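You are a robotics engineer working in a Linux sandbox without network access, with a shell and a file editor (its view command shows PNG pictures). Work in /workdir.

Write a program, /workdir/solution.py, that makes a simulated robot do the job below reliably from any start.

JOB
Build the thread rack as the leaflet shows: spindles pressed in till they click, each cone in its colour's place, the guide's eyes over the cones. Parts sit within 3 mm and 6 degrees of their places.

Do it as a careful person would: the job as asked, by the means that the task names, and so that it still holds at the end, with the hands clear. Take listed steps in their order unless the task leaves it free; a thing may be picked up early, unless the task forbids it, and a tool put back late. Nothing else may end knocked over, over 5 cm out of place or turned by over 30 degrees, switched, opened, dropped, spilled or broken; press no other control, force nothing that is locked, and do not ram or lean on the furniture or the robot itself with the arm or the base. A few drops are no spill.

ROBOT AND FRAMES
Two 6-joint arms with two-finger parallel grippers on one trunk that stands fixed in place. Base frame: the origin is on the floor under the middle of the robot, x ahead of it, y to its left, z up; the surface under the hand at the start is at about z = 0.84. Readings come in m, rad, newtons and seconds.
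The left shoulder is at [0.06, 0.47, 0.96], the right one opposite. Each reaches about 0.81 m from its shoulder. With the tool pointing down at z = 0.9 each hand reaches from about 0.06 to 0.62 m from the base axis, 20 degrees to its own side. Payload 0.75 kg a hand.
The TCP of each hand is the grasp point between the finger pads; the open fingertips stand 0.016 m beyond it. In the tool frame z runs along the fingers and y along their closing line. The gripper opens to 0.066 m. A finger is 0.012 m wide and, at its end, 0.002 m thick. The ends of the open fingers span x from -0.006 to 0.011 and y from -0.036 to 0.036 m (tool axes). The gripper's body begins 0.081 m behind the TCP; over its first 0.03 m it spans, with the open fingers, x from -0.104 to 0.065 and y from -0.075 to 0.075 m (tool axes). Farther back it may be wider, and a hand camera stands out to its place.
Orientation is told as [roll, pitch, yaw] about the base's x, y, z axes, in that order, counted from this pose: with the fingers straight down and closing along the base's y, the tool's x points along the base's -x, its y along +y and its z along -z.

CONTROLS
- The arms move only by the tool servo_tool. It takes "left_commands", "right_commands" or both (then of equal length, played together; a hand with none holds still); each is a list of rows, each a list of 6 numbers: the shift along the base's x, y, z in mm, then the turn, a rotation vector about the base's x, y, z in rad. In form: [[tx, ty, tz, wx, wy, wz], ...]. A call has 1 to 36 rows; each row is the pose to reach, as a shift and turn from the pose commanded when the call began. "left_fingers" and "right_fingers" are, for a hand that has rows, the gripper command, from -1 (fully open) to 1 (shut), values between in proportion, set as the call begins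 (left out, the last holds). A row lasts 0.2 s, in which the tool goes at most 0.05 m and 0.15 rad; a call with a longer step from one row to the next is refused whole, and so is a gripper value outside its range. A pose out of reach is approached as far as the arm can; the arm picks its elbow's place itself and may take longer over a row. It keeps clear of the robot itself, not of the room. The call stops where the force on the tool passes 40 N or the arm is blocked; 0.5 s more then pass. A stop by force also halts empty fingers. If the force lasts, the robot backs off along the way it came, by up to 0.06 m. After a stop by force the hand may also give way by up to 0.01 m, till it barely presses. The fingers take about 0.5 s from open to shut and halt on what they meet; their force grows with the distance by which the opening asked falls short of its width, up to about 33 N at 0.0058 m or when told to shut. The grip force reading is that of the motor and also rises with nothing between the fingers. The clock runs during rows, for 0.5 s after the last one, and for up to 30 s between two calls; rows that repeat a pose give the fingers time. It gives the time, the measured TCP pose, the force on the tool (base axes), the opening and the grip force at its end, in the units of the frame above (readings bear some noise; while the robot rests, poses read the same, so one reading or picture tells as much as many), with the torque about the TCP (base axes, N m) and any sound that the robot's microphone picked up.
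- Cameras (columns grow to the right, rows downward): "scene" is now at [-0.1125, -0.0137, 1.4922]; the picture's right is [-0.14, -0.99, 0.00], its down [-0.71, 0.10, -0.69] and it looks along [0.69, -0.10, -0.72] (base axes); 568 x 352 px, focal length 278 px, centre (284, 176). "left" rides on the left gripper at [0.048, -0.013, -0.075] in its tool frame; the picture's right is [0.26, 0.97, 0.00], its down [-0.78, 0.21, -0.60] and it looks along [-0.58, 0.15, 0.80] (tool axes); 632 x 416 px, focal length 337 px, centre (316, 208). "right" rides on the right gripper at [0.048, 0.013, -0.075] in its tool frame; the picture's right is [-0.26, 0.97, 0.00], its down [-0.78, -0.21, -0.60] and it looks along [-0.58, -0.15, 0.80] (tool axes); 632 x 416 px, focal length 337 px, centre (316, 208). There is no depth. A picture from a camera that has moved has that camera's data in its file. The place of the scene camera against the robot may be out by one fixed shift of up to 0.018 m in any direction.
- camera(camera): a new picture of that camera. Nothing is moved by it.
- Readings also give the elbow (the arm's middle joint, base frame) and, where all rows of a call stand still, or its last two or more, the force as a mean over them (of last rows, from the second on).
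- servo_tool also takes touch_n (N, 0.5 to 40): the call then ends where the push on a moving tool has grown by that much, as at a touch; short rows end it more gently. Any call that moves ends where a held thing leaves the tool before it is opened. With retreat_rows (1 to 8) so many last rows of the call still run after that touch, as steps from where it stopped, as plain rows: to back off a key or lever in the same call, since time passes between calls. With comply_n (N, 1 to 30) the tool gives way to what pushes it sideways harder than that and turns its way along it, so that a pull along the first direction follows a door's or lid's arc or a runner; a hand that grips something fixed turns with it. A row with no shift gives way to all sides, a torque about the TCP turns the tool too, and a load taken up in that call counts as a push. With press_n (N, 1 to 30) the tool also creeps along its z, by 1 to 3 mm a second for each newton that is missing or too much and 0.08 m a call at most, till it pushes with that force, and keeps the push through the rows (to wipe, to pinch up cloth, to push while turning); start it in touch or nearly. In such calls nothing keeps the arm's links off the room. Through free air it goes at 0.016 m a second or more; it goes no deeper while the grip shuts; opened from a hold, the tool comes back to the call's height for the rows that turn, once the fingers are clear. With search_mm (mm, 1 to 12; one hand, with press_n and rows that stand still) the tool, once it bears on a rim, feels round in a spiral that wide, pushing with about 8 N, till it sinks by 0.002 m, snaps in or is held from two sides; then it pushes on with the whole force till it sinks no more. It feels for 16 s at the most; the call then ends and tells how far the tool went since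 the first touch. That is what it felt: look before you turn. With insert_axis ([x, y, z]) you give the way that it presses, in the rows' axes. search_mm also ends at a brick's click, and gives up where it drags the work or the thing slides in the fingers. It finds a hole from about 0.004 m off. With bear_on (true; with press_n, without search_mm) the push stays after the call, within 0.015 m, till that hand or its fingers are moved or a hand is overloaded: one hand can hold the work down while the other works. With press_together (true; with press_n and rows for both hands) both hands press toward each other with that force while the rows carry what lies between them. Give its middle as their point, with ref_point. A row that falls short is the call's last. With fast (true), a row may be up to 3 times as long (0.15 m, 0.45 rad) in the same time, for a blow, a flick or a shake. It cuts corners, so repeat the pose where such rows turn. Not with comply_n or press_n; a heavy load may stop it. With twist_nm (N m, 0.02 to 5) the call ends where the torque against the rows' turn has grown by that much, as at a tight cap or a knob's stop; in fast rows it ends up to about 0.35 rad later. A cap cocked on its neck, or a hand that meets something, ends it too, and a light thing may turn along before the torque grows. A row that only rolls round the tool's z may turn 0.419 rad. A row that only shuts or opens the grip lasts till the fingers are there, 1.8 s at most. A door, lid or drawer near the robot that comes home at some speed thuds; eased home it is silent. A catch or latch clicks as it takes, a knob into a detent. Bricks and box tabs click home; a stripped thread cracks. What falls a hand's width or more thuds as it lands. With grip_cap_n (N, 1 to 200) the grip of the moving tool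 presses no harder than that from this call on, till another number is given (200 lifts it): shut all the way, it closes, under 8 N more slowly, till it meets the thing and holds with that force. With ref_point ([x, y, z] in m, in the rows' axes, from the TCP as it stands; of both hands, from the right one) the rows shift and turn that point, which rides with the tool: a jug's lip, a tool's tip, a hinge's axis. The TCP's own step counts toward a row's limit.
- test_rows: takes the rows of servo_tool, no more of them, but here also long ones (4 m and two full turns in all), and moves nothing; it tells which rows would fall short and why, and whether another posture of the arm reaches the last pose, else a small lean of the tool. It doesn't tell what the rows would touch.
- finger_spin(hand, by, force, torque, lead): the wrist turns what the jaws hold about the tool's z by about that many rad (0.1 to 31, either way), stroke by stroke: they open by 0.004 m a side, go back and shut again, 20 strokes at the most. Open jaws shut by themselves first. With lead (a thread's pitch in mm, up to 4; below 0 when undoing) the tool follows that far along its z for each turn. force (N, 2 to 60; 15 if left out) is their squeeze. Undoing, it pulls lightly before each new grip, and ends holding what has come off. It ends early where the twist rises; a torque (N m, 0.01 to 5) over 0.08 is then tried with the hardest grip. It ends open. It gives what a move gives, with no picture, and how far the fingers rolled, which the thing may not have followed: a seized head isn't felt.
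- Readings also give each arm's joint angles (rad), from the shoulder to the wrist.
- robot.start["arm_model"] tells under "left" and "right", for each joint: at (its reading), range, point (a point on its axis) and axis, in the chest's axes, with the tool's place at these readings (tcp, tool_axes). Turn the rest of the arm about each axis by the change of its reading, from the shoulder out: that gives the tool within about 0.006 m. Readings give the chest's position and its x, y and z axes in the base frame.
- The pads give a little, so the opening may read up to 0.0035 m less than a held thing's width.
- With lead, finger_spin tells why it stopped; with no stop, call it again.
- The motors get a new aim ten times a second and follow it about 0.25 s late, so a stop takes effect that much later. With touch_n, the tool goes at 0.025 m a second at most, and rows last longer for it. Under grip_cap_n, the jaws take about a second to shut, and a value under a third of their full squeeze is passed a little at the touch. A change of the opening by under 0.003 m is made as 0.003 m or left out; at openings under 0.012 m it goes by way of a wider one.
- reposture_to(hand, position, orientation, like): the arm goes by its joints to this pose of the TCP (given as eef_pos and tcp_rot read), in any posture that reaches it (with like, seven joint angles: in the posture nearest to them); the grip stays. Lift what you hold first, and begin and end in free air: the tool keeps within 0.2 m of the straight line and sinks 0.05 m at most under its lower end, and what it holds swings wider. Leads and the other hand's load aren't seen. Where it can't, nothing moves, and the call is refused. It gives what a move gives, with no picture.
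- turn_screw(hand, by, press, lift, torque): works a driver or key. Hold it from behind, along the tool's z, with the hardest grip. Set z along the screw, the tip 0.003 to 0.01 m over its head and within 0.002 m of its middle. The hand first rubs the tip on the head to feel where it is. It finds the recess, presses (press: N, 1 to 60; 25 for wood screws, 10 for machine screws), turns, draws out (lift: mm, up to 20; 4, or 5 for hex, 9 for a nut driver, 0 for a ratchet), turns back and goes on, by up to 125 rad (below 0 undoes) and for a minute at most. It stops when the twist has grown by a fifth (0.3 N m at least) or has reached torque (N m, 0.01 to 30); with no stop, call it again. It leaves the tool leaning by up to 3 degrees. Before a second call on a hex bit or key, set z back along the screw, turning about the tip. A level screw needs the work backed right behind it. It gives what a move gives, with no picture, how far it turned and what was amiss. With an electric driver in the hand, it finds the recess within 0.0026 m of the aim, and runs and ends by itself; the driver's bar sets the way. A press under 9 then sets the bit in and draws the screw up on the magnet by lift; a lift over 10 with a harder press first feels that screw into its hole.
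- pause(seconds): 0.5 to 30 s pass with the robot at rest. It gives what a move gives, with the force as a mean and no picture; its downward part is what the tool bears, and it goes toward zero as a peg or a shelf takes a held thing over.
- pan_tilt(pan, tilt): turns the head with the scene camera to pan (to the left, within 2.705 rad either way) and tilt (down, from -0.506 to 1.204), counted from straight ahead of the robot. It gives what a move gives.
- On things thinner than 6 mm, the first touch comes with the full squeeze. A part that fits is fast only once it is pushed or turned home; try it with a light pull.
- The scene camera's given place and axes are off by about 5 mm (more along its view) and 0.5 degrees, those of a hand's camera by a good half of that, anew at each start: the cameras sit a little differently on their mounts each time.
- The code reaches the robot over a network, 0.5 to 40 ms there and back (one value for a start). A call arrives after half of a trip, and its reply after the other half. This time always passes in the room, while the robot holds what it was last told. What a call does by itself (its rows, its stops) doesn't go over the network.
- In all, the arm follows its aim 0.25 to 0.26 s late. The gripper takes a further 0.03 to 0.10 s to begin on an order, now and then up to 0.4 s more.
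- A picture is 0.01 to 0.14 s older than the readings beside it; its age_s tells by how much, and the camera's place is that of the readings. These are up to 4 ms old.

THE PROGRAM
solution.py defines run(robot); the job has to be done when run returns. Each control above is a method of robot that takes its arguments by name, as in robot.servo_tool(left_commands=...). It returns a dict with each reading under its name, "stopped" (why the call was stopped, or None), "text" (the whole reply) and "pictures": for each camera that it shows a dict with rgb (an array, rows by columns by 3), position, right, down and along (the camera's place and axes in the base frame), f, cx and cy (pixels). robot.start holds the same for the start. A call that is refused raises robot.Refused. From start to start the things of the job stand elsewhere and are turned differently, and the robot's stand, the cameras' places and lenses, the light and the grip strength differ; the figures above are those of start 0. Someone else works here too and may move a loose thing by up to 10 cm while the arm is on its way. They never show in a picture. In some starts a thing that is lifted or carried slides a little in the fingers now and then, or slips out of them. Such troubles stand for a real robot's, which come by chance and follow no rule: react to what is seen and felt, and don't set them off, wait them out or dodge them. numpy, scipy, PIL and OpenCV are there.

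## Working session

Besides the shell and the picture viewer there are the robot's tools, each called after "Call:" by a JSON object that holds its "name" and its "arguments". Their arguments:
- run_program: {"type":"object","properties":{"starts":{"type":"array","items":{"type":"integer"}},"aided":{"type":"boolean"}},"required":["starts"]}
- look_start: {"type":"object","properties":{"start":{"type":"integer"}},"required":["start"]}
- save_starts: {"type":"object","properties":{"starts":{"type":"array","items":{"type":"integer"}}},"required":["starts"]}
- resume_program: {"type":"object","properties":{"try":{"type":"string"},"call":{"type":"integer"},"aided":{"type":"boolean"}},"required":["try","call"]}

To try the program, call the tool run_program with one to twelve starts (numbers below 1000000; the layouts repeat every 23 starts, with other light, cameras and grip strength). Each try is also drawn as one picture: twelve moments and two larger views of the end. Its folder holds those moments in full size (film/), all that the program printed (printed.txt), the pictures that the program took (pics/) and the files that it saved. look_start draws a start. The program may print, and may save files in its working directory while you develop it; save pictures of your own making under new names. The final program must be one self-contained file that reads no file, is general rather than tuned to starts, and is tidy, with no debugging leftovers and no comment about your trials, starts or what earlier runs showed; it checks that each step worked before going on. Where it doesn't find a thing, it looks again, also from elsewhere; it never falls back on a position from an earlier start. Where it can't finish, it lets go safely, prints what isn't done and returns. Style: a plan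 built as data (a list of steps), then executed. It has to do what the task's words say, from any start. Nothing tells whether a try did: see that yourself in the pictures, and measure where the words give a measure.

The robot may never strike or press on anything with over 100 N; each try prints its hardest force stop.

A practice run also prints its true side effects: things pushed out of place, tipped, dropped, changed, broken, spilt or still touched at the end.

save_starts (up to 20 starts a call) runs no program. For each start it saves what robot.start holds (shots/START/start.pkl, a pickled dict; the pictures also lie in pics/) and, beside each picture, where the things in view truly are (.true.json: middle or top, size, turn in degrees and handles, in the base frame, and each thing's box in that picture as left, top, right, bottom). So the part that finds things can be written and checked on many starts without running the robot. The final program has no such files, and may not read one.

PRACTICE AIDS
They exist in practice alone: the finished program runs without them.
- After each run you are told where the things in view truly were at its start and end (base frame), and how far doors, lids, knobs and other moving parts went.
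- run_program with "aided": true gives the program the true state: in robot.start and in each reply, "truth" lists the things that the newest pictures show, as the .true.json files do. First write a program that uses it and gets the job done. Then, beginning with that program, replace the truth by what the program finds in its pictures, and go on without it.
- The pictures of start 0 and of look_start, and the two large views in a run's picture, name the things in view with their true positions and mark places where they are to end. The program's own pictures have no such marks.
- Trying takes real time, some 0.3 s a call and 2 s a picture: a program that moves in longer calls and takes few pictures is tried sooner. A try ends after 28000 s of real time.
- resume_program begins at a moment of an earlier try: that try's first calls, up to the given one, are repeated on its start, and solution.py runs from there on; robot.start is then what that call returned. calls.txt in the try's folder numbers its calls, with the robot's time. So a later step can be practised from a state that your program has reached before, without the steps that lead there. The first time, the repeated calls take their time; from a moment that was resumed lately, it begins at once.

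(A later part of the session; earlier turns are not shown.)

```bash
cd /workdir && cat src/c_kit.py src/d_belief.py
```

```text
# ---------------------------------------------------------------------------
# The kit. Each shape has its origin in the middle of its foot.
# ---------------------------------------------------------------------------
TABLE = 0.84
BOARD_TOP = TABLE + 11 * MM
BOARD_HALF = np.array([150, 360]) * MM
TABLE_AREA = np.array([[-210, -600], [280, 600]]) * MM
STAND_PLACES = [(-95, 180), (0, 180), (95, 180)]
MAST_BLOCK_PLACE = (50, 325)
BASE_TOP = 18
HOLE_PLACES = {"left": (-22, 85), "middle": (-22, 0), "right": (-22, -85)}
SOCKET_PLACE = (42, 0)


def round_shape(solids, rims):
    return Shape(solids, [circle(z, r) for z, r in rims], solids)


def make_base():
    slab = (-60, 60, -125, 125, 0, BASE_TOP)
    x = SOCKET_PLACE[0]
    socket = (x - 13.7, x + 13.7, -13.7, 13.7, BASE_TOP, 44)
    edges = block_edges(*slab) + block_edges(*socket) + rectangle(x - 6.6, x + 6.6, -6.6, 6.6, 44)
    return Shape([block(*slab), block(*socket)], edges + [circle(BASE_TOP, 5.35, at) for at in HOLE_PLACES.values()])


def make_guide():
    hub, bar = (-10.7, 10.7, -10.7, 10.7, 0, 21.7), (-4.5, 4.5, -91.3, 91.3, 0.5, 11.5)
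    solids, edges = [block(*hub), block(*bar)], block_edges(*hub) + block_edges(*bar)
    for _, y in HOLE_PLACES.values():
        solids += [Frustum(1.5, 8.4, 4.5, 8.4, 5, (-64, y)), block(-56, -4.5, y - 1.3, y + 1.3, 1.7, 4.3)]
        edges += [circle(3, 8.9, (-64, y)), circle(3, 4.6, (-64, y))]
    return Shape(solids, edges)


BOARD = Shape([block(-150, 150, -360, 360, -11, 0)], rectangle(-148.3, 148.3, -358.3, 358.3, 0))
TABLE_TOP = Shape([block(-212, 470, -610, 610, -100, -11)])
STAND = round_shape([Frustum(0, 13.9, 19.5, 13.9)], [(0, 13.9), (19.5, 13.9)])
MAST_BLOCK = Shape([block(-20, 20, -20, 20, 0, 29.5)], block_edges(-20, 20, -20, 20, 0, 29.5))
LEAFLET = Shape([block(-60, 60, -170, 170, 0, 280)])
BASE = make_base()
GUIDE = make_guide()
SPINDLE = round_shape([Frustum(0, 5, 84, 5), Frustum(84, 5, 90, 3.4)], [(0, 5), (84, 5), (90, 3.4)])
PAD = round_shape([Frustum(0, 27.9, 9, 27.9, 5.6)], [(0, 27.9), (9, 27.9), (9, 5.6), (0, 5.6)])
HOLDER = round_shape([Frustum(0, 18.9, 36, 14.5, 5.55)], [(0, 18.9), (36, 14.5), (36, 5.55), (0, 5.55)])
CONE = round_shape([Frustum(0, 23.5, 9.5, 22.4), Frustum(9.5, 27.7, 97, 19), Frustum(97, 10.3, 106, 9.5, 6.9)],
                   [(0, 23.5), (9.5, 27.7), (97, 19), (97, 10.3), (106, 9.5), (106, 6.9), (0, 20.9)])
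MAST = Shape([block(-6, 6, -6, 6, 0, 196), block(-4.5, 4.5, -4.5, 4.5, 196, 200)],
             block_edges(-6, 6, -6, 6, 0, 196) + rectangle(-4.5, 4.5, -4.5, 4.5, 200))

# ---------------------------------------------------------------------------
# The robot's build
# ---------------------------------------------------------------------------
SIDES = {"left": 1, "right": -1}
SHOULDER = np.array([0.06, 0.47, 0.96])
UPPER_ARM, FOREARM, HAND = np.array([0.06, 0.0, 0.3]), 0.3, 0.1997
WRIST_TO_TOOL = rot(Y, math.pi / 2)
LOWEST = np.array([-2.0, -1.5, 0.42, -2.97, 0.14, -2.97])
HIGHEST = np.array([2.0, 1.15, 2.7, 2.97, 2.1, 2.97])
WIDEST = 66 * MM
PADS_GIVE = 1.3 * MM
DECK = Shape([block(-200, 220, -700, 700, 600, 835)])
CAMERA_AXES = np.array([[-0.2562, 0.9666, 0], [-0.7758, -0.2056, -0.5965], [-0.5766, -0.1528, 0.8026]]).T


def make_finger(side):
    """One finger in the tool's axes, with the gripper shut."""
    def mirrored(points):
        return [(x, side * y, z) for x, y, z in points]

    a, b, inner, lower, outer = mirrored([(9.54, 0.32, 16.35), (-0.56, -0.05, 15.44), (18.75, 5.7, -35),
                                          (-18.54, 4.93, -35), (20.12, 21.91, -35)])
    blade = [a, b, inner, lower, outer] + mirrored([(-0.5, 1.5, 15.4), (-18.5, 21.9, -35)])
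    root = mirrored((x, y, z) for x, z in ((19, -35), (27.5, -45), (28.8, -52), (24, -59), (-18.5, -35), (-24, -59))
                    for y in (1.6 - 0.1 * z, 7 - 0.43 * z))
    slide = mirrored(itertools.product((-22, 20), (3, 34), (-59, -83)))
    return Shape([Hull(blade), Hull(root), Hull(slide)], [segment(a, b, 6), segment(b, lower), segment(a, outer)])


FINGERS = {side: make_finger(side) for side in (1, -1)}
PALM = Shape([block(-30, 26, -75, 75, -111, -83), block(-30, 30, -30, 30, -175, -111),
              Hull([(x, y, z) for y in (-23, 23) for x, z in ((-102, -95), (-112, -117), (-100, -135), (-70, -150),
                                                               (-30, -150), (-30, -111))])])
CAMERA_CASES = {side: Shape([block(26, 67, -side * 27, -side * 2, -102, -74)]) for side in (1, -1)}
LIMB_SHARES = np.array([0, 0.3, 0.55, 0.8, 1, 1.2, 1.35, 1.5, 1.65, 1.78, 1.9, 2, 2.2])
LIMB_WEIGHTS = np.clip(1 - np.abs(LIMB_SHARES[:, None] - np.arange(4)), 0, 1)
LIMB_BALLS = [Shape([Ball(r)]) for r in (90, 60, 60, 65, 70, 55, 40, 40, 45, 55, 55, 50, 45)]


def camera_mount(side):
    """Where a hand's camera is meant to sit, in the tool's axes."""
    mirror = np.diag([1, -side, 1])
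    axes = Rotation.from_matrix(mirror @ CAMERA_AXES @ np.diag([-side, 1, 1])).as_matrix()
    return pose((0.048, -side * 0.013, -0.075), axes)


def links(shoulder, q):
    """For joint angles (..., 6): the tool's pose, the joints' axes, and shoulder, elbow, wrist and TCP."""
    q = np.asarray(q, float)
    upper = rot(Z, q[..., 0]) @ rot(Y, q[..., 1])
    fore = upper @ rot(Y, q[..., 2] - math.pi / 2) @ rot(X, q[..., 3])
    hand = fore @ rot(Y, q[..., 4]) @ rot(X, q[..., 5])
    elbow = shoulder + upper @ UPPER_ARM
    wrist = elbow + fore[..., X] * FOREARM
    tool = np.zeros(q.shape[:-1] + (4, 4))
    tool[..., :3, :3], tool[..., :3, 3], tool[..., 3, 3] = hand @ WRIST_TO_TOOL, wrist + hand[..., X] * HAND, 1
    zero = np.zeros_like(elbow)
    axes = np.stack([zero + UP, upper[..., Y], upper[..., Y], fore[..., X], fore[..., Y], hand[..., X]], -2)
    return tool, axes, np.stack([zero + shoulder, elbow, wrist, tool[..., :3, 3]], -2)


def joint_angles(shoulder, tool):
    """Joint angles for tool poses (..., 4, 4), elbow up; a pose out of reach gets a straight arm."""
    wrist = tool[..., :3, 3] - HAND * tool[..., :3, Z] - shoulder
    upper, crook, span = norm(UPPER_ARM), math.atan2(UPPER_ARM[X], UPPER_ARM[Z]), norm(wrist)
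    bend = np.arccos(np.clip((span ** 2 - upper ** 2 - FOREARM ** 2) / (2 * upper * FOREARM), -1, 1))
    rise = np.arcsin(wrist[..., Z] / span) + np.arctan2(FOREARM * np.sin(bend), upper + FOREARM * np.cos(bend))
    waist = np.arctan2(wrist[..., Y], wrist[..., X])
    m = np.swapaxes(rot(Z, waist) @ rot(Y, bend - rise), -1, -2) @ tool[..., :3, :3] @ WRIST_TO_TOOL.T
    return np.stack([waist, math.pi / 2 - crook - rise, bend + crook, np.arctan2(m[..., 1, 0], -m[..., 2, 0]),
                     np.arccos(np.clip(m[..., 0, 0], -1, 1)), np.arctan2(m[..., 0, 1], m[..., 0, 2])], -1)


def joint_twists(shoulder, q):
    """Shift (of the origin) and turn that one radian of each joint gives: (..., 6 joints, 6)."""
    _, axes, points = links(shoulder, q)
    return np.concatenate([np.cross(points[..., [0, 0, 1, 2, 2, 2], :], axes), axes], -1)


def weight_torques(shoulder, q):
    """Torque of the arm's own weight about each joint, in N m."""
    tool, _, points = links(shoulder, q)
    middles = np.stack([0.32 * points[..., 0, :] + 0.68 * points[..., 1, :], points[..., 1:3, :].mean(-2),
                        tool[..., :3, :] @ np.array([-0.008, 0, -0.11, 1])], -2)
    carried = np.array([[0, 0, 0], [1, 1, 1], [0, 1, 1], [0, 0, 1], [0, 0, 1], [0, 0, 1]]) * [7.8, 7.4, 6.4]
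    twists, moments = joint_twists(shoulder, q), carried @ middles
    return twists[..., 4] * moments[..., X] - twists[..., 3] * moments[..., Y] - twists[..., Z] * carried.sum(1)


def joint_room(q):
    """How far the joint nearest to its limit is from it."""
    return np.minimum(q - LOWEST, HIGHEST - q).min(-1)


def grip_axes(azimuth, tilt):
    """The tool's axes with level fingers and the camera on top, leaning from straight down by tilt."""
    return rot(Z, azimuth) @ rot(Y, -tilt) @ np.diag([1.0, -1.0, -1.0])


# ---------------------------------------------------------------------------
# What is believed of where things, hands and cameras are: one Kalman filter
# ---------------------------------------------------------------------------
def doubts(shift, spin):
    """Six standard deviations from millimetres and degrees, each given as one number or three."""
    return np.r_[np.broadcast_to(shift, 3) * MM, np.broadcast_to(spin, 3) * DEG]


class Belief:
    def __init__(self):
        self.value, self.cov = np.zeros(0), np.zeros((0, 0))

    def add(self, deviations):
        part = slice(len(self.value), len(self.value) + len(deviations))
        self.value, self.cov = np.pad(self.value, (0, len(deviations))), np.pad(self.cov, (0, len(deviations)))
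        self.cov[part, part] = np.diag(np.square(deviations))
        return part

    def fade(self, part, keep, cov):
        """Keeps only a share of what is known of a part; the rest gives way to cov."""
        self.value[part] *= keep
        self.cov[part, :] *= keep
        self.cov[:, part] *= keep
        self.cov[part, part] += (1 - keep ** 2) * cov


class Body:
    """Something whose pose is an offset from its parent's, with a correction that the belief holds."""
    may_move = False

    def __init__(self, belief, name, shape=None, rim=-0.1 * MM):
        self.belief, self.name, self.shape, self.rim = belief, name, shape, rim
        self.part = belief.add(np.zeros(6))
        self.parent, self.offset, self.missing = None, None, False

    @property
    def pose(self):
        own = self.offset @ small_move(self.belief.value[self.part])
        return self.parent.pose @ own if self.parent else own

    @property
    def known(self):
        return self.offset is not None and not self.missing and (self.parent is None or self.parent.known)

    @property
    def middle(self):
        return apply(self.pose, self.shape.middle)

    def sway(self):
        """How the body shifts and turns with each number of the belief."""
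        out = self.parent.sway() if self.parent else np.zeros((6, len(self.belief.value)))
        out[:, self.part] += adjoint(self.pose)
        return out

    def spread(self, deviations, about):
        axes = np.eye(6) if about is None else adjoint(inverse(self.pose) @ about)
        return axes * np.square(deviations) @ axes.T

    def put(self, where, deviations, parent=None, about=None):
        """Begins anew with this pose, doubted along and about the axes of the pose `about` (or its own)."""
        self.parent, self.offset = parent, inverse(parent.pose) @ where if parent else where
        self.belief.value[self.part], self.missing = 0, False
        self.belief.fade(self.part, 0, self.spread(deviations, about))

    def loosen(self, deviations, about=None):
        self.belief.cov[self.part, self.part] += self.spread(deviations, about)

    def jolt(self):
        """What an unnoticed jolt would add to the belief's covariance."""
        out = np.zeros_like(self.belief.cov)
        out[self.part, self.part] = self.spread(*self.jolt_doubt())
        return out

    def doubt(self, point, other=None):
        """Covariance of a point of this body, alone or against another body."""
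        rates = adjoint(pose(-point))[:3] @ (self.sway() - (other.sway() if other else 0))
        return rates @ self.belief.cov @ rates.T
```

```bash
cd /workdir && cat src/e_vision.py
```

```text
# ---------------------------------------------------------------------------
# Seeing: the edges of the shapes are fitted to the edges in a picture
# ---------------------------------------------------------------------------
GAMMA = 2.2
DIRECTIONS = 12
NEAR_REACHES = [4, 3, 2, 1.5, 1.2, 1, 1]
FAR_REACHES = [12, 9, 6.5] + NEAR_REACHES
AGREEING = 0.25


@dataclasses.dataclass(frozen=True)
class Tint:
    """A colour as logarithms of red to green, blue to green and brightness, in light that gives the mat its tint."""
    mean: tuple
    spread: tuple


MAT_TINT = Tint((-0.28, 0.01, 0.0), (0.08, 0.08, 9.0))


def vivid(image):
    grey = image.mean(2, keepdims=True)
    return grey + 1.5 * (image - grey)


def edge_maps(rgb):
    """How much each pixel looks like an edge, for each direction of the edge's normal."""
    image = cv2.GaussianBlur(vivid(rgb), (0, 0), 1.0)
    dx, dy = cv2.Sobel(image, -1, 1, 0) / 8, cv2.Sobel(image, -1, 0, 1) / 8
    xx, xy, yy = (dx * dx).sum(2), (dx * dy).sum(2), (dy * dy).sum(2)
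    angles = np.arange(DIRECTIONS, dtype=np.float32)[:, None, None] * math.pi / DIRECTIONS
    slopes = np.sqrt(np.abs((xx + yy) / 2 + (xx - yy) / 2 * np.cos(2 * angles) + xy * np.sin(2 * angles)))
    excess = np.maximum(slopes - np.roll(slopes, DIRECTIONS // 2, 0), 0)
    return excess / (excess + 3)


def peaks(scores, least, radius, count):
    """(row, column) of the highest scores that lie well apart."""
    scores, found = scores.copy(), []
    while len(found) < count and scores.max() > least:
        found.append(np.unravel_index(scores.argmax(), scores.shape))
        cv2.circle(scores, (int(found[-1][1]), int(found[-1][0])), int(radius), 0, -1)
    return found


def rod_scores(rgb, shown, length, width):
    """For each pixel, how well a rod through it stands out from the ground at its sides and ends, and its heading."""
    ground = cv2.medianBlur(rgb.astype(np.uint8), 2 * int(2 * width) + 1)
    contrast = np.square(np.log((rgb + 20) / (ground + 20.0))).sum(2)
    standing_out = (contrast / (contrast + 0.06) * shown).astype(np.float32)
    best, headings, half = np.zeros(shown.shape, np.float32), np.zeros(shown.shape), int(length / 2 + 3 * width)
    for angle in np.arange(0, 180, 4) * DEG:
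        along, across = np.tensordot(rot(Z, -angle)[:2, :2], np.indices((2 * half + 1,) * 2)[::-1] - half, 1)
        patches = [(np.abs(along - a) < size / 2) & (np.abs(across - b) < width / 2) for a, b, size in (
            (-length / 4, 0, length / 2), (length / 4, 0, length / 2), (0, 1.3 * width, length),
            (0, -1.3 * width, length), (length / 2 + 1.6 * width, 0, 2 * width), (-length / 2 - 1.6 * width, 0, 2 * width))]
        means = [cv2.filter2D(standing_out, -1, patch / patch.sum()) for patch in patches]
        score = np.min(means[:2], 0) - np.max(means[2:], 0)
        best, headings = np.maximum(best, score), np.where(score > best, angle, headings)
    return best, headings


@dataclasses.dataclass
class Trace:
    """The part of a body's contour that a camera should see, in the body's own axes."""
    points: np.ndarray
    directions: np.ndarray
    weights: np.ndarray


class View:
    """One picture and the camera that took it."""

    def __init__(self, picture, camera, arm):
        self.camera, self.arm, self.focal, self.sights = camera, arm, picture["f"], {}
        self.centre = np.array([picture["cx"], picture["cy"]]) - 0.5
        self.rgb = np.asarray(picture["rgb"], np.float32)
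        self.size = np.array(self.rgb.shape[1::-1])
        self.light = cv2.GaussianBlur(vivid((self.rgb / 255) ** GAMMA), (0, 0), 0.6)

    def project(self, points):
        local = apply(inverse(self.camera.pose), points)
        return self.centre + self.focal * local[..., :2] / np.maximum(local[..., 2:], 1e-3)

    def shows(self, pixels):
        return ((pixels > 4) & (pixels < self.size - 5)).all(-1)

    def point_at(self, pixels, height):
        """Where the rays of these pixels meet a level plane."""
        eye = self.camera.pose
        rays = (np.asarray(pixels) - self.centre) / self.focal @ eye[:3, :2].T + eye[:3, Z]
        return eye[:3, 3] + rays * (height - eye[Z, 3]) / np.minimum(rays[..., Z:], -1e-3)

    def rates(self, points):
        """Pixels of some points, their depth, and how the pixels move with a shift and turn of the points."""
        eye = self.camera.pose
        local = apply(inverse(eye), points)
        depth = np.maximum(local[:, Z:], 1e-3)
        slopes = local[:, :2] / depth
        by_shift = (eye[:3, :2].T - slopes[..., None] * eye[:3, Z]) * (self.focal / depth)[..., None]
        by_turn = np.cross(points[:, None], by_shift)
        return self.centre + self.focal * slopes, depth[:, 0], np.concatenate([by_shift, by_turn], -1)

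    def lay_out(self, trace, where):
        """Pixels, their normals, depths and rates for a trace at a pose."""
        pixels, depth, rates = self.rates(apply(where, trace.points))
        along = unit(np.einsum("nij,nj->ni", rates[..., :3], trace.directions @ where[:3, :3].T))
        return pixels, np.c_[-along[:, 1], along[:, 0]], depth, rates

    def trace(self, shape, where, blockers):
        """Works out which edges of a shape show; blockers are (shape, pose, margin)."""
        eye = self.camera.pose[:3, 3]
        points, directions, lines = shape.contour(apply(inverse(where), eye))
        pixels, normals, depth, _ = self.lay_out(Trace(points, directions, None), where)
        shown = np.flatnonzero(self.shows(pixels) & (depth > 0.02))
        for other, place, margin in [(shape, where, -0.05 * MM)] + blockers:
            if len(shown):
                back = inverse(place)
                shown = shown[~other.hides(apply(back @ where, points[shown]), apply(back, eye), margin)]
        shown = shown[np.unique(np.c_[lines[shown], pixels[shown] // 2], axis=0, return_index=True)[1]]
        pixels, normals, lines = pixels[shown], normals[shown], lines[shown]
        apart = pixels[:, None] - pixels
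        blurred_together = ((norm(apart) < 12) & (np.abs((apart * normals[:, None]).sum(-1)) < 2.5)
                            & (lines[:, None] != lines) & (np.abs(normals @ normals.T) > 0.9)).any(1)
        weights = np.minimum(1, 5 / np.bincount(lines)[lines]) * np.where(blurred_together, 0.15, 1)
        return Trace(points[shown], directions[shown], weights)

    def nearest_edges(self, pixels, normals, reach):
        """For each point, the offset of the likeliest edge along its normal, and how clear that edge is."""
        half = int(max(3, 2.5 * reach)) * 2 + 2
        steps = np.arange(-half, half + 1) / 2
        sideways = np.c_[normals[:, 1], -normals[:, 0]]
        profile = 0
        for aside in (-1, 0, 1):
            grid = ((pixels + aside * sideways)[:, None] + steps[:, None] * normals[:, None]).astype(np.float32)
            profile = profile + cv2.remap(self.light, grid, None, cv2.INTER_CUBIC, borderMode=cv2.BORDER_REPLICATE) / 3
        slope = norm(profile[:, 2:] - profile[:, :-2])
        before, here, after, steps = slope[:, :-2], slope[:, 1:-1], slope[:, 2:], steps[2:-2]
        level = np.maximum(profile[:, 2:-2].mean(-1), 0.004)
        strength = here * 255 / GAMMA * level ** (1 / GAMMA - 1)
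        score = np.where((here >= before) & (here > after), strength / (strength + 12), 0)
        best = np.arange(len(pixels)), (score * np.exp(-0.5 * (steps / reach) ** 2)).argmax(1)
        bend = np.minimum(before[best] - 2 * here[best] + after[best], -1e-9)
        offsets = steps[best[1]] + 0.5 * np.clip(0.5 * (before[best] - after[best]) / bend, -0.5, 0.5)
        return offsets, (score[best] > 0) * strength[best] ** 2 / (strength[best] ** 2 + 36)

    def support(self, trace, where):
        """The share of a trace that lies on edges of the picture."""
        if len(trace.points) == 0:
            return 0.0
        offsets, clear = self.nearest_edges(*self.lay_out(trace, where)[:2], 1.5)
        return float(np.mean(np.minimum(1, 1.5 * clear) * np.exp(-0.5 * (offsets / 0.8) ** 2)))

    def edge_maps(self):
        return edge_maps(self.rgb)

    def slide(self, pixels, normals, reach, slack=0):
        """Slides a contour over the picture: the best few (score, shift) within reach."""
        rim = reach + slack
        total, chosen = 0, np.unique(np.linspace(0, len(pixels) - 1, 90).astype(int))
        kinds = np.round(np.arctan2(normals[:, 1], normals[:, 0]) * DIRECTIONS / math.pi).astype(int) % DIRECTIONS
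        for pixel, kind in zip(pixels[chosen], kinds[chosen]):
            window = cv2.getRectSubPix(self.edge_maps[kind], (2 * rim + 1,) * 2, tuple(pixel))
            total = total + (cv2.dilate(window, np.ones((2 * slack + 1,) * 2)) if slack else window)
        total = cv2.GaussianBlur(total / len(chosen), (0, 0), 0.5 + slack / 2)
        total -= np.median(total)
        rows, columns = np.nonzero(total == cv2.dilate(total, np.ones((5, 5))))
        return [(float(total[rows[i], columns[i]]), np.array([columns[i], rows[i]]) - rim)
                for i in np.argsort(-total[rows, columns])[:4]]

    def tints(self):
        red, green, blue = np.moveaxis(np.log(cv2.GaussianBlur(self.rgb, (0, 0), 0.8) + 8), 2, 0)
        tints = np.dstack([red - green, blue - green, (red + green + blue) / 3])
        tints[..., 2] -= np.percentile(tints[..., 2], 90) - 1
        for _ in range(2):
            mat = norm((tints - MAT_TINT.mean) / MAT_TINT.spread) < 1.5
            if mat.mean() > 0.02:
                tints -= np.median(tints[mat], 0) - MAT_TINT.mean
        return tints

    def likeness(self, tint, rows=slice(None), columns=slice(None)):
        return np.exp(-0.5 * (((self.tints[rows, columns] - tint.mean) / tint.spread) ** 2).sum(-1)).astype(np.float32)

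    def tinted(self, kind, where):
        """How well the picture's colours suit a thing of this kind at this pose."""
        core = np.vstack([0.6 * s.corners + 0.4 * s.corners.mean(0) for s in kind.shape.solids[kind.coloured]])
        pixels = self.project(apply(where, core))
        columns, rows = pixels[self.shows(pixels)].round().astype(int).T
        return float(self.likeness(kind.tint, rows, columns).sum() / len(pixels))

    def sees(self, body, needed=0.4):
        support, count = self.sights.get(body, (0, 0))
        return support > needed and count >= 15

    def misses(self, body, needed=0.4):
        support, count = self.sights.get(body, (0, 0))
        return support <= needed and count >= 30


def rough_shifts(view, traces):
    """Finds roughly where each body's contour lies, so that the shifts of all agree with the belief."""
    belief, eye_sway = view.camera.belief, view.camera.sway()
    entries = []
    for body, trace in traces.items():
        if len(trace.points) < 12 or body.shape is BOARD:
            continue
        pixels, normals, _, rates = view.lay_out(trace, body.pose)
        sway, middle = body.sway() - eye_sway, rates.mean(0)
        cov = sway @ belief.cov @ sway.T
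        doubt = math.sqrt(np.trace(middle @ cov @ middle.T))
        warp = math.sqrt(np.einsum("nij,jk,nik->", rates - middle, cov, rates - middle) / len(rates))
        found = view.slide(pixels, normals, int(np.clip(3 * doubt + 3, 6, 80)), int(min(warp / 1.5, 4)))
        worth = 40 * min(1.0, len(pixels) / 40)
        entries.append((body, middle @ sway, 1.5 + warp / 2, [(worth * (s - 0.12), at) for s, at in found]))
    if not entries:
        return {}
    entries.sort(key=lambda entry: -entry[3][0][0])
    rates = np.vstack([entry[1] for entry in entries])
    cov = rates @ belief.cov @ rates.T + np.diag(np.repeat([entry[2] ** 2 for entry in entries], 2))
    beam = [(0.0, {})]
    for i, entry in enumerate(entries):
        beam += [(gain + worth, {**shifts, i: at}) for gain, shifts in beam for worth, at in entry[3] if worth > 0]

        def cost(guess):
            rows = [2 * k + axis for k in guess[1] for axis in (0, 1)]
            shifts = np.ravel(list(guess[1].values()))
            return shifts @ np.linalg.solve(cov[np.ix_(rows, rows)], shifts) / 2 - guess[0]

        beam = sorted(beam, key=cost)[:8]
    return {entries[i][0]: at for i, at in beam[0][1].items()}


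@dataclasses.dataclass
class Fit:
    """A state of the belief, what the picture adds to the state before, and (support, points in view) of each body."""
    value: np.ndarray
    cov: np.ndarray
    information: np.ndarray
    pull: np.ndarray
    sights: dict = None

    def gain_over(self, other):
        return sum((support - other.sights[body][0]) * min(count, other.sights[body][1], 150)
                   for body, (support, count) in self.sights.items())


def posterior(cov, information):
    out = np.linalg.solve(np.eye(len(cov)) + cov @ information, cov)
    return (out + out.T) / 2


class Observation:
    """Refines the belief from one picture. Blockers are (shape, pose, margin) of what is not fitted."""

    def __init__(self, view, bodies, blockers):
        self.view, self.bodies, self.blockers, self.belief = view, bodies, blockers, view.camera.belief
        self.value, self.cov = self.belief.value.copy(), self.belief.cov.copy()

    def traces(self, chosen):
        solids = {body: (body.shape, body.pose, body.rim) for body in self.bodies if body.known}
        return {body: self.view.trace(body.shape, body.pose,
                                      self.blockers + [solid for other, solid in solids.items() if other is not body])
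                for body in chosen}

    def fit_edges(self, bodies, shifts, reaches):
        """Moves the belief till the bodies' edges lie on the picture's, first by the shifts, then by the reaches."""
        view, belief = self.view, self.belief
        for stage, reach in enumerate([None] * bool(shifts) + reaches):
            if stage < 2 or reach in (4, 1.5):
                traces = self.traces(bodies)
            information, pull, eye_sway = np.zeros_like(self.cov), np.zeros_like(self.value), view.camera.sway()
            for body, trace in traces.items():
                if len(trace.points) < 4 or (reach is None and body not in shifts):
                    continue
                pixels, normals, depth, rates = view.lay_out(trace, body.pose)
                if reach is None:
                    offsets, weights = normals @ shifts[body], np.full(len(pixels), 1.5 / len(pixels))
                else:
                    offsets, clear = view.nearest_edges(pixels, normals, reach)
                    noise = (0.4 * reach) ** 2 + (0.3 * MM * view.focal / depth) ** 2
                    weights = trace.weights * clear / (1 + (offsets / (0.5 * reach)) ** 2) / noise
                rows, sway = np.einsum("ni,nij->nj", normals, rates), body.sway() - eye_sway
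                information += sway.T @ (rows.T * weights @ rows) @ sway
                pull += sway.T @ (rows.T @ (weights * offsets))
            pull += information @ (belief.value - self.value)
            cov = posterior(belief.cov, information)
            belief.value = self.value + cov @ pull
        return Fit(belief.value, cov, information, pull)

    def attempt(self, cov, reaches, fresh=(), start=None):
        """One fit, from the belief or from an earlier fit, and once more without the bodies that do not agree."""
        self.belief.value, self.belief.cov = self.value, cov
        if start:
            shifts, chosen = {}, [body for body in self.bodies if start.sights[body][0] > AGREEING]
        else:
            shifts = rough_shifts(self.view, self.traces([body for body in self.bodies if body not in fresh]))
            shifts.update({body: np.zeros(2) for body in fresh})
            chosen = [body for body in self.bodies if body in shifts or body.shape is BOARD]
        for _ in range(2):
            self.belief.value = start.value if start else self.value
            fit = self.fit_edges(chosen, shifts, reaches)
            fit.sights = {body: (self.view.support(trace, body.pose), len(trace.points))
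                          for body, trace in self.traces(self.bodies).items()}
            agreeing = [body for body, (support, count) in fit.sights.items() if support > AGREEING and count >= 6]
            if set(agreeing) == set(chosen):
                break
            chosen = agreeing
        return fit

    def least_doubt(self, fit, jolts):
        """The belief's covariance with only those jolts added that it takes to explain a fit."""
        def surprise(cov):
            return (np.linalg.slogdet(np.eye(len(cov)) + cov @ fit.information)[1]
                    - fit.pull @ posterior(cov, fit.information) @ fit.pull)

        cov = self.cov
        for _ in jolts:
            wider = min((cov + jolt for jolt in jolts), key=surprise)
            if surprise(wider) > surprise(cov) - 4:
                break
            cov = wider
        return cov

    def refine(self, fresh=(), reaches=NEAR_REACHES):
        """The fresh bodies have just been found in this picture. If others fit badly, they or the camera may
        have been jolted. Returns (support, points in view) for each body."""
        fit = self.attempt(self.cov, reaches, fresh)
        poor = [body for body, (support, count) in fit.sights.items()
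                if support < 0.78 and count >= 25 and body.may_move and body not in fresh]
        if poor:
            self.belief.value = self.value
            jolts = [body.jolt() for body in poor + [self.view.arm] if body]
            second = self.attempt(self.cov + sum(jolts), FAR_REACHES, fresh)
            if second.gain_over(fit) > 8:
                second = self.attempt(self.least_doubt(second, jolts), NEAR_REACHES[1:], start=second)
                fit = second if second.gain_over(fit) > 8 else fit
        self.belief.value, self.belief.cov = fit.value.copy(), fit.cov
        return fit.sights
```

```bash
cd /workdir && cat src/f_arm.py src/g_cell.py
```

```text
# ---------------------------------------------------------------------------
# An arm: its calibration, and moves that allow for the softness and friction of its joints
# ---------------------------------------------------------------------------
class Trouble(Exception):
    """A step did not go as meant."""


JOINT_SIGNS = {"left": np.array([-1, 1, 1, -1, 1, -1]), "right": np.ones(6)}
JOINT_OFFSET_DOUBT = np.full(6, 0.025)
JOINT_SAG_DOUBT = np.array([0, 0.004, 0.005, 0.03, 0.03, 0.03])
JOINT_PLAY_DOUBT = np.array([0, 0, 0, 0.008, 0.008, 0.008])
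NEARBY_DOUBT = doubts(0.7, 0.25)
SAG = np.array([0, 0.0036, 0.0033, 0.018, 0.014, 0.0])
FRICTION = np.array([0.005, 0.004, 0.004, 0.005, 0.005, 0.005])
LOAD_FRICTION = np.array([0, 0.0018, 0.0018, 0, 0, 0])
SOFTNESS = np.array([0.0036, 0.0036, 0.0033, 0.018, 0.014, 0.014])


class Arm(Body):
    """Its pose is where the tool truly is; q are the joint angles as read."""
    known = True

    def __init__(self, robot, belief, name):
        super().__init__(belief, name)
        self.robot, self.side = robot, SIDES[name]
        self.shoulder = SHOULDER * [1, self.side, 1]
        self.errors = belief.add(np.r_[JOINT_OFFSET_DOUBT, JOINT_SAG_DOUBT, JOINT_PLAY_DOUBT])
        belief.fade(self.part, 0, np.diag(NEARBY_DOUBT ** 2))
        self.fingers = {side: Body(belief, "finger", FINGERS[side], 1.0 * MM) for side in (1, -1)}
        self.q = self.planned = self.aim = self.held = self.grip = self.partner = self.way_out = None
        self.trim, self.heard, self.pose_key, self.last_pose = np.zeros(3), "", None, None
        self.read(robot.start)
        self.camera = Body(belief, name)
        self.camera.put(self.pose @ camera_mount(self.side), doubts((2, 2, 3.5), 0.35), self)

    # -- calibration --
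    def error_terms(self, q):
        load = weight_torques(self.shoulder, q)
        return np.stack([np.ones_like(load), load, np.tanh(load / 0.05)], -2)

    def bend(self, q):
        return (self.error_terms(q) * self.belief.value[self.errors].reshape(3, 6)).sum(-2)

    def tool(self, q):
        return links(self.shoulder, q + self.bend(q))[0] @ small_move(self.belief.value[self.part])

    def angles_for(self, poses):
        true = joint_angles(self.shoulder, np.asarray(poses) @ inverse(small_move(self.belief.value[self.part])))
        return true - self.bend(true - self.bend(true))

    @property
    def pose(self):
        key = (self.q.tobytes(), self.belief.value[self.part.start:self.errors.stop].tobytes())
        if key != self.pose_key:
            self.pose_key, self.last_pose = key, self.tool(self.q)
        return self.last_pose

    def sway(self):
        out = np.zeros((6, len(self.belief.value)))
        twists = joint_twists(self.shoulder, self.q + self.bend(self.q))
        out[:, self.errors] = np.tile(twists.T, 3) * self.error_terms(self.q).ravel()
        out[:, self.part] = adjoint(self.pose)
        return out

    def jolt_doubt(self):
        return doubts(2.5, 0.6), None

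    def read(self, reply):
        """Takes over the readings of a reply."""
        rotation = Rotation.from_euler("xyz", reply[self.name + "_tcp_rot"]).as_matrix() @ TOOL_DOWN
        q = joint_angles(self.shoulder, pose(reply[self.name + "_eef_pos"], rotation))
        if self.q is not None:
            self.belief.fade(self.part, math.exp(-norm(q - self.q) / 0.8 - 0.003), np.diag(NEARBY_DOUBT ** 2))
        self.q, self.width = q, reply[self.name + "_gripper_width"]
        self.force, self.squeeze = np.array(reply[self.name + "_force"]), reply[self.name + "_finger_force"]
        for side, finger in self.fingers.items():
            finger.put(self.pose @ pose((0, side * self.width / 2, 0)), doubts((0.1, 0.3, 0.1), 0.2), self)

    def solids(self, q=None, width=None):
        """(shape, pose) of the palm, the camera's case, the limbs and, last, the two fingers."""
        q, width = self.q if q is None else q, self.width if width is None else width
        tool, _, points = links(self.shoulder, q + self.bend(q))
        return ([(PALM, tool), (CAMERA_CASES[self.side], tool)]
                + [(ball, pose(at)) for ball, at in zip(LIMB_BALLS, LIMB_WEIGHTS @ points)]
                + [(FINGERS[side], tool @ pose((0, side * width / 2, 0))) for side in (1, -1)])

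    # -- moves --
    def take_reply(self, reply):
        self.read(reply)
        self.partner.read(reply)
        self.heard += str(reply.get("heard") or "")
        return reply

    def lead(self, q, way):
        """How far a joint's aim must lie beyond q for it to stay (way 0) or to move (way 1 or -1)."""
        load = weight_torques(self.shoulder, q)
        return -SAG * load + way * (FRICTION + LOAD_FRICTION * np.abs(load))

    def reset_aim(self):
        """Makes the aim known again after a call that left it open. The tool must be in free air."""
        aim = self.q + self.lead(self.q, 0)
        tool = links(self.shoulder, aim)[0]
        angles = Rotation.from_matrix(tool[:3, :3] @ TOOL_DOWN).as_euler("xyz")
        self.take_reply(self.robot.reposture_to(
            hand=self.name, position=tool[:3, 3].tolist(), orientation=angles.tolist(),
            like=np.insert(aim * JOINT_SIGNS[self.name], 2, 0).tolist()))
        self.aim, self.planned = tool, self.q

    def send(self, aims, opening=None):
        """Plays tool poses as rows, in as many calls as they need."""
        poses = [self.aim]
        for aim in aims:
            step = gap(poses[-1], aim)
            poses += between(poses[-1], aim, int(max(norm(step[:3]) / 0.048, norm(step[3:]) / 0.125)) + 1)
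        fingers = {} if opening is None else {self.name + "_fingers": float(np.clip(1 - 2 * opening / WIDEST, -1, 1))}
        poses.pop(0)
        while poses:
            rows = np.array([gap(self.aim, p) for p in poses[:36]]) * [1000, 1000, 1000, 1, 1, 1]
            rows = rows[:np.argmax(np.r_[norm(rows[:, 3:]) > 1.6, True])]
            reply = self.take_reply(self.robot.servo_tool(**{self.name + "_commands": rows.tolist()}, **fingers))
            if reply["stopped"]:
                self.aim, self.planned = links(self.shoulder, self.q)[0], self.q
                raise Trouble(f"the {self.name} arm was stopped: {reply['stopped']}")
            if "out of reach" in reply["text"]:
                self.aim, self.planned = links(self.shoulder, self.q + self.lead(self.q, 0))[0], self.q
                raise Trouble(f"the {self.name} arm fell short")
            self.aim, poses = poses[len(rows) - 1], poses[len(rows):]

    def follow(self, path, opening=None):
        """Goes through closely spaced joint angles without looking at the readings on the way."""
        ways = np.tanh(np.diff(path, axis=0, prepend=[self.q]) / 0.002)
        self.send(links(self.shoulder, path + self.lead(path, ways))[0], opening)
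        self.planned, self.trim = path[-1], np.zeros(3)

    def slide(self, goal, opening=None):
        """Moves the tool along a straight line, slowly, in one go."""
        start = self.tool(self.planned)
        count = int(norm(gap(start, goal) * [1, 1, 1, 0.15, 0.15, 0.15]) / (8 * MM)) + 1
        self.follow(self.reachable(between(start, goal, count)), opening)

    def reachable(self, poses):
        q = self.angles_for(poses)
        if joint_room(q).min() < -0.04:
            raise Trouble(f"the {self.name} arm does not reach")
        return q

    def step(self, goal):
        """One short move that also takes out what the last one missed. The waist would stick on a
        small turn and then jump, so the wrist makes up for it."""
        plan, aim = self.reachable(goal), moved(goal, self.trim)
        q, behind = self.angles_for(aim), (plan - self.q) * (LOAD_FRICTION > 0)
        way = np.tanh((plan - self.planned) / 0.001 + (behind - np.clip(behind, -0.003, 0.003)) / 0.003)
        off = q[0] - self.q[0]
        way[0] = 0.6 * np.sign(off) * (abs(off) > 0.006)
        if not way[0]:
            sideways = np.cross(UP, apply(aim, [0, 0, -HAND]) - self.shoulder)
            q = self.angles_for(moved(aim, 0, np.cross(aim[:3, Z], sideways) * off / HAND))
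        self.send([links(self.shoulder, q + self.lead(q, way))[0]])
        self.planned, miss = plan, goal[:3, 3] - self.pose[:3, 3]
        if not way[0]:
            self.trim = np.clip(self.trim + 0.5 * miss, -5 * MM, 5 * MM)
        return miss

    def glide(self, goal, stride):
        """Moves the tool along a straight line in corrected steps. False if something holds it up."""
        start = self.tool(self.planned)
        way = goal[:3, 3] - start[:3, 3]
        for target in between(start, goal, int(norm(way) / stride) + 1):
            lag = self.step(target) @ unit(way)
            if lag > 11 * MM or (lag > 4 * MM and self.force[Z] * unit(way)[Z] < -7):
                return False
        return True

    def settle(self, goal, play):
        """Takes out what is left of a miss; play is what may stay of it, along x, y and z."""
        for _ in range(3):
            if norm((goal[:3, 3] - self.pose[:3, 3]) / play) > 1:
                self.step(goal)

    def push(self, tool, point, force):
        """Bears straight down through a point, with the tool kept over this pose."""
        q = self.reachable(lifted(tool, self.pose[Z, 3] - tool[Z, 3]))
        torques = joint_twists(self.shoulder, q) @ np.r_[-force * UP, np.cross(point, -force * UP)]
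        self.send([links(self.shoulder, q + self.lead(q, 0) + SOFTNESS * torques)[0]] * 2)
        self.planned, self.trim = self.q, np.zeros(3)

    def set_fingers(self, opening):
        self.send([self.aim] * 4, opening)

    @property
    def gripping(self):
        return self.width > (0.55 * self.grip.width - 1) * MM

    @property
    def clicked(self):
        return self.heard.rfind("snap") > self.heard.rfind("pop")
# ---------------------------------------------------------------------------
# The work cell: what stands where, and how the arms get about in it
# ---------------------------------------------------------------------------
TRAVEL_ROOM = 22 * MM
PARKED = np.array([0.3, -0.5, 1.65])


class Thing(Body):
    """A thing on the table; depth is how far it must rise to come free of its parent."""

    def __init__(self, belief, name, kind):
        super().__init__(belief, name, kind.shape)
        self.kind, self.depth, self.mounted, self.may_move = kind, 0.0, False, kind.loose
        self.lost_at, self.seen_close, self.right_way_round = None, False, 0.0

    def put(self, where, deviations, parent=None, about=None):
        super().put(where, deviations, parent, about)
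        self.shape = self.kind.shape
        if self.kind.soft and isinstance(parent, Arm):
            self.shape = Squashed(self.shape, self.offset[Y, :3], (parent.width + PADS_GIVE) / parent.grip.width / MM)

    def jolt_doubt(self):
        if isinstance(self.parent, Arm):
            return doubts((4, 1.5, 4), (2, 4, 2)), self.parent.pose
        if self.parent:
            return doubts((1, 1, 3), (2, 2, 3)), None
        return doubts((5, 5, 0.5), (0.5, 0.5, 4)), pose(self.middle)


@functools.cache
def hand_skin(side, width):
    """Points all over a hand whose fingers stand this many millimetres apart."""
    finger = np.vstack([s.skin(spacing * MM) for s, spacing in zip(FINGERS[1].solids, (5, 11, 14))])
    finger[:, Y] += width * MM / 2
    body = [s.skin(14 * MM) for s in PALM.solids + CAMERA_CASES[side].solids]
    return np.vstack([finger, finger * [1, -1, 1], *body])


def clearance(arm, q, width, obstacles, load=None):
    """Least distance from the obstacles for each set of joint angles; load is (shape, pose in the tool)."""
    q = np.atleast_2d(q)
    tools, _, joints = links(arm.shoulder, q + arm.bend(q))
    skin = hand_skin(arm.side, round(width / MM))
    margins = np.minimum(0.07 * norm(skin[:, [X, Z]] - [0.004, 0.016]), 0.008)
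    if load:
        skin = np.vstack([skin, apply(load[1], load[0].skin)])
        margins = np.pad(margins, (0, len(skin) - len(margins)))
    hand = skin @ np.swapaxes(tools[:, :3, :3], 1, 2) + tools[:, None, :3, 3]
    room = norm(hand[:, ::8, :2] - arm.shoulder[:2]).min(1) - 0.12
    limb_radii = np.array([ball.solids[0].r for ball in LIMB_BALLS[2:]]) + 0.008
    for points, sizes in ((hand, margins), (LIMB_WEIGHTS[2:] @ joints, limb_radii)):
        low, high = points.min(1), points.max(1)
        for shape, where in obstacles:
            corners, rim = apply(where, shape.corners), 0.03 + sizes.max()
            box = corners.min(0) - rim, corners.max(0) + rim
            near = np.flatnonzero(((high > box[0]) & (low < box[1])).all(1))
            i, k = np.nonzero(((points[near] > box[0]) & (points[near] < box[1])).all(2))
            if len(i):
                np.minimum.at(room, near[i], shape.distance(apply(inverse(where), points[near[i], k])) - sizes[k])
    return np.minimum(room, 0.03)


def joint_path(arm, corners):
    """Joint angles, a row apart, along straight legs, slow at both ends."""
    fine = np.vstack([corners[:1]] + [np.linspace(a, b, 41)[1:] for a, b in zip(corners, corners[1:])])
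    places = links(arm.shoulder, fine)[0][:, :3, 3]
    reach, spin = (0.026, 0.09) if arm.held else (0.034, 0.115)
    rows = np.maximum(norm(np.diff(places, axis=0)) / reach, norm(np.diff(fine, axis=0)) / spin)
    rows = np.r_[0, np.cumsum(rows + 1e-9)]
    ramp = np.arange(1, int(rows[-1]) + 5)
    pace = np.cumsum(np.minimum(1, np.minimum(ramp, ramp[::-1]) / 4))
    return np.array([np.interp(pace / pace[-1] * rows[-1], rows, joint) for joint in fine.T]).T


class Cell:
    def __init__(self, robot):
        self.robot, self.belief = robot, Belief()
        self.arms = [Arm(robot, self.belief, name) for name in SIDES]
        self.arms[0].partner, self.arms[1].partner = self.arms[::-1]
        self.things, self.furniture = [], [(DECK, pose()), (TABLE_TOP, pose((0.4, 0, BOARD_TOP)))]
        self.board = self.add("board", Kind(BOARD, floor=True))
        self.dice = np.random.default_rng(0)

    def add(self, name, kind):
        self.things.append(Thing(self.belief, name, kind))
        return self.things[-1]

    @property
    def located(self):
        return [thing for thing in self.things if thing.known]

    @property
    def placed(self):
        """The located things, and the missing ones at their likeliest places."""
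        return [thing for thing in self.things if thing.offset is not None]

    def obstacles(self, *without):
        return self.furniture + [(thing.shape, thing.pose) for thing in self.placed if thing not in without]

    def detours(self, arm, start, goal):
        """Sets of joint angles to pass through on a way, the plainest first."""
        def raised(q, height, back=0.0):
            return np.clip(arm.angles_for(lifted(backed(arm.tool(q), back), height)), LOWEST, HIGHEST)

        def nudged(q):
            return raised(q, *self.dice.uniform(0, 0.05, 2) * self.dice.integers(0, 2, 2))

        def drawn_back(q, angle):
            return np.clip(q + [0, -angle, 0.6 * angle, 0, 0, 0], LOWEST, HIGHEST)

        yield []
        for height in (0.03, 0.07, 0.12, 0.2):
            yield [raised((start + goal) / 2, height)]
            yield [raised(start, height), raised(goal, height)]
            yield [drawn_back(start, 3 * height), drawn_back(goal, 3 * height)]
        for _ in range(60):
            vias = [drawn_back(raised(q, self.dice.uniform(0, 0.1)), self.dice.uniform(0, 0.8)) for q in (start, goal)]
            vias = [np.clip(q + self.dice.normal(0, 0.12, 6), LOWEST, HIGHEST) for q in vias]
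            yield [nudged(start), *vias, nudged(goal)]

    def route(self, arm, goal, width):
        """A path with room to spare all the way, failing that the roomiest one that is free, or None."""
        obstacles = self.obstacles(arm.held) + arm.partner.solids()
        load = arm.held and (arm.held.shape, inverse(arm.pose) @ arm.held.pose)
        ends = clearance(arm, [arm.q, goal], width, obstacles, load)
        if ends[1] < -1 * MM:
            return None
        best, most = None, 0.0
        for vias in self.detours(arm, arm.q, goal):
            path = joint_path(arm, [arm.q, *vias, goal])
            places = links(arm.shoulder, np.vstack([arm.q, path]))[0][:, :3, 3]
            gone = np.cumsum(norm(np.diff(places, axis=0)))
            needed = np.minimum(TRAVEL_ROOM, np.minimum(ends[0] + 0.15 * gone, ends[1] + 0.15 * (gone[-1] - gone)))
            room = clearance(arm, path, width, obstacles, load) + 2.5 * MM
            if (room > needed).all():
                return path
            spare = np.min((room - np.minimum(needed, 9 * MM))[room <= needed])
            if spare > most:
                best, most = path, spare
        return best

    def travel(self, arm, goal, opening=None):
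        """Takes an arm to these joint angles, after the other arm has made way if need be."""
        width = max(arm.width, opening or 0)
        path = self.route(arm, goal, width)
        if path is None and not arm.partner.held and self.park(arm.partner):
            path = self.route(arm, goal, width)
        if path is None:
            raise Trouble(f"the {arm.name} arm has no free way")
        arm.follow(path, opening)

    def park(self, arm):
        """Draws an arm back to its own side. Tells whether it had to move."""
        goal = np.r_[PARKED * [arm.side, 1, 1], np.clip(arm.q[3], -0.6, 0.6), 1.0, arm.q[5]]
        if norm(goal[:3] - arm.q[:3]) < 0.1:
            return False
        path = self.route(arm, np.clip(goal, LOWEST, HIGHEST), arm.width)
        if path is None:
            raise Trouble(f"the {arm.name} arm has no free way back")
        arm.follow(path)
        return True

    def make_way(self, arm, q, width):
        """Parks the other arm if it is idle and near where this one is about to work."""
        if not arm.partner.held and clearance(arm, q, width, arm.partner.solids()).min() < 20 * MM:
            self.park(arm.partner)
```

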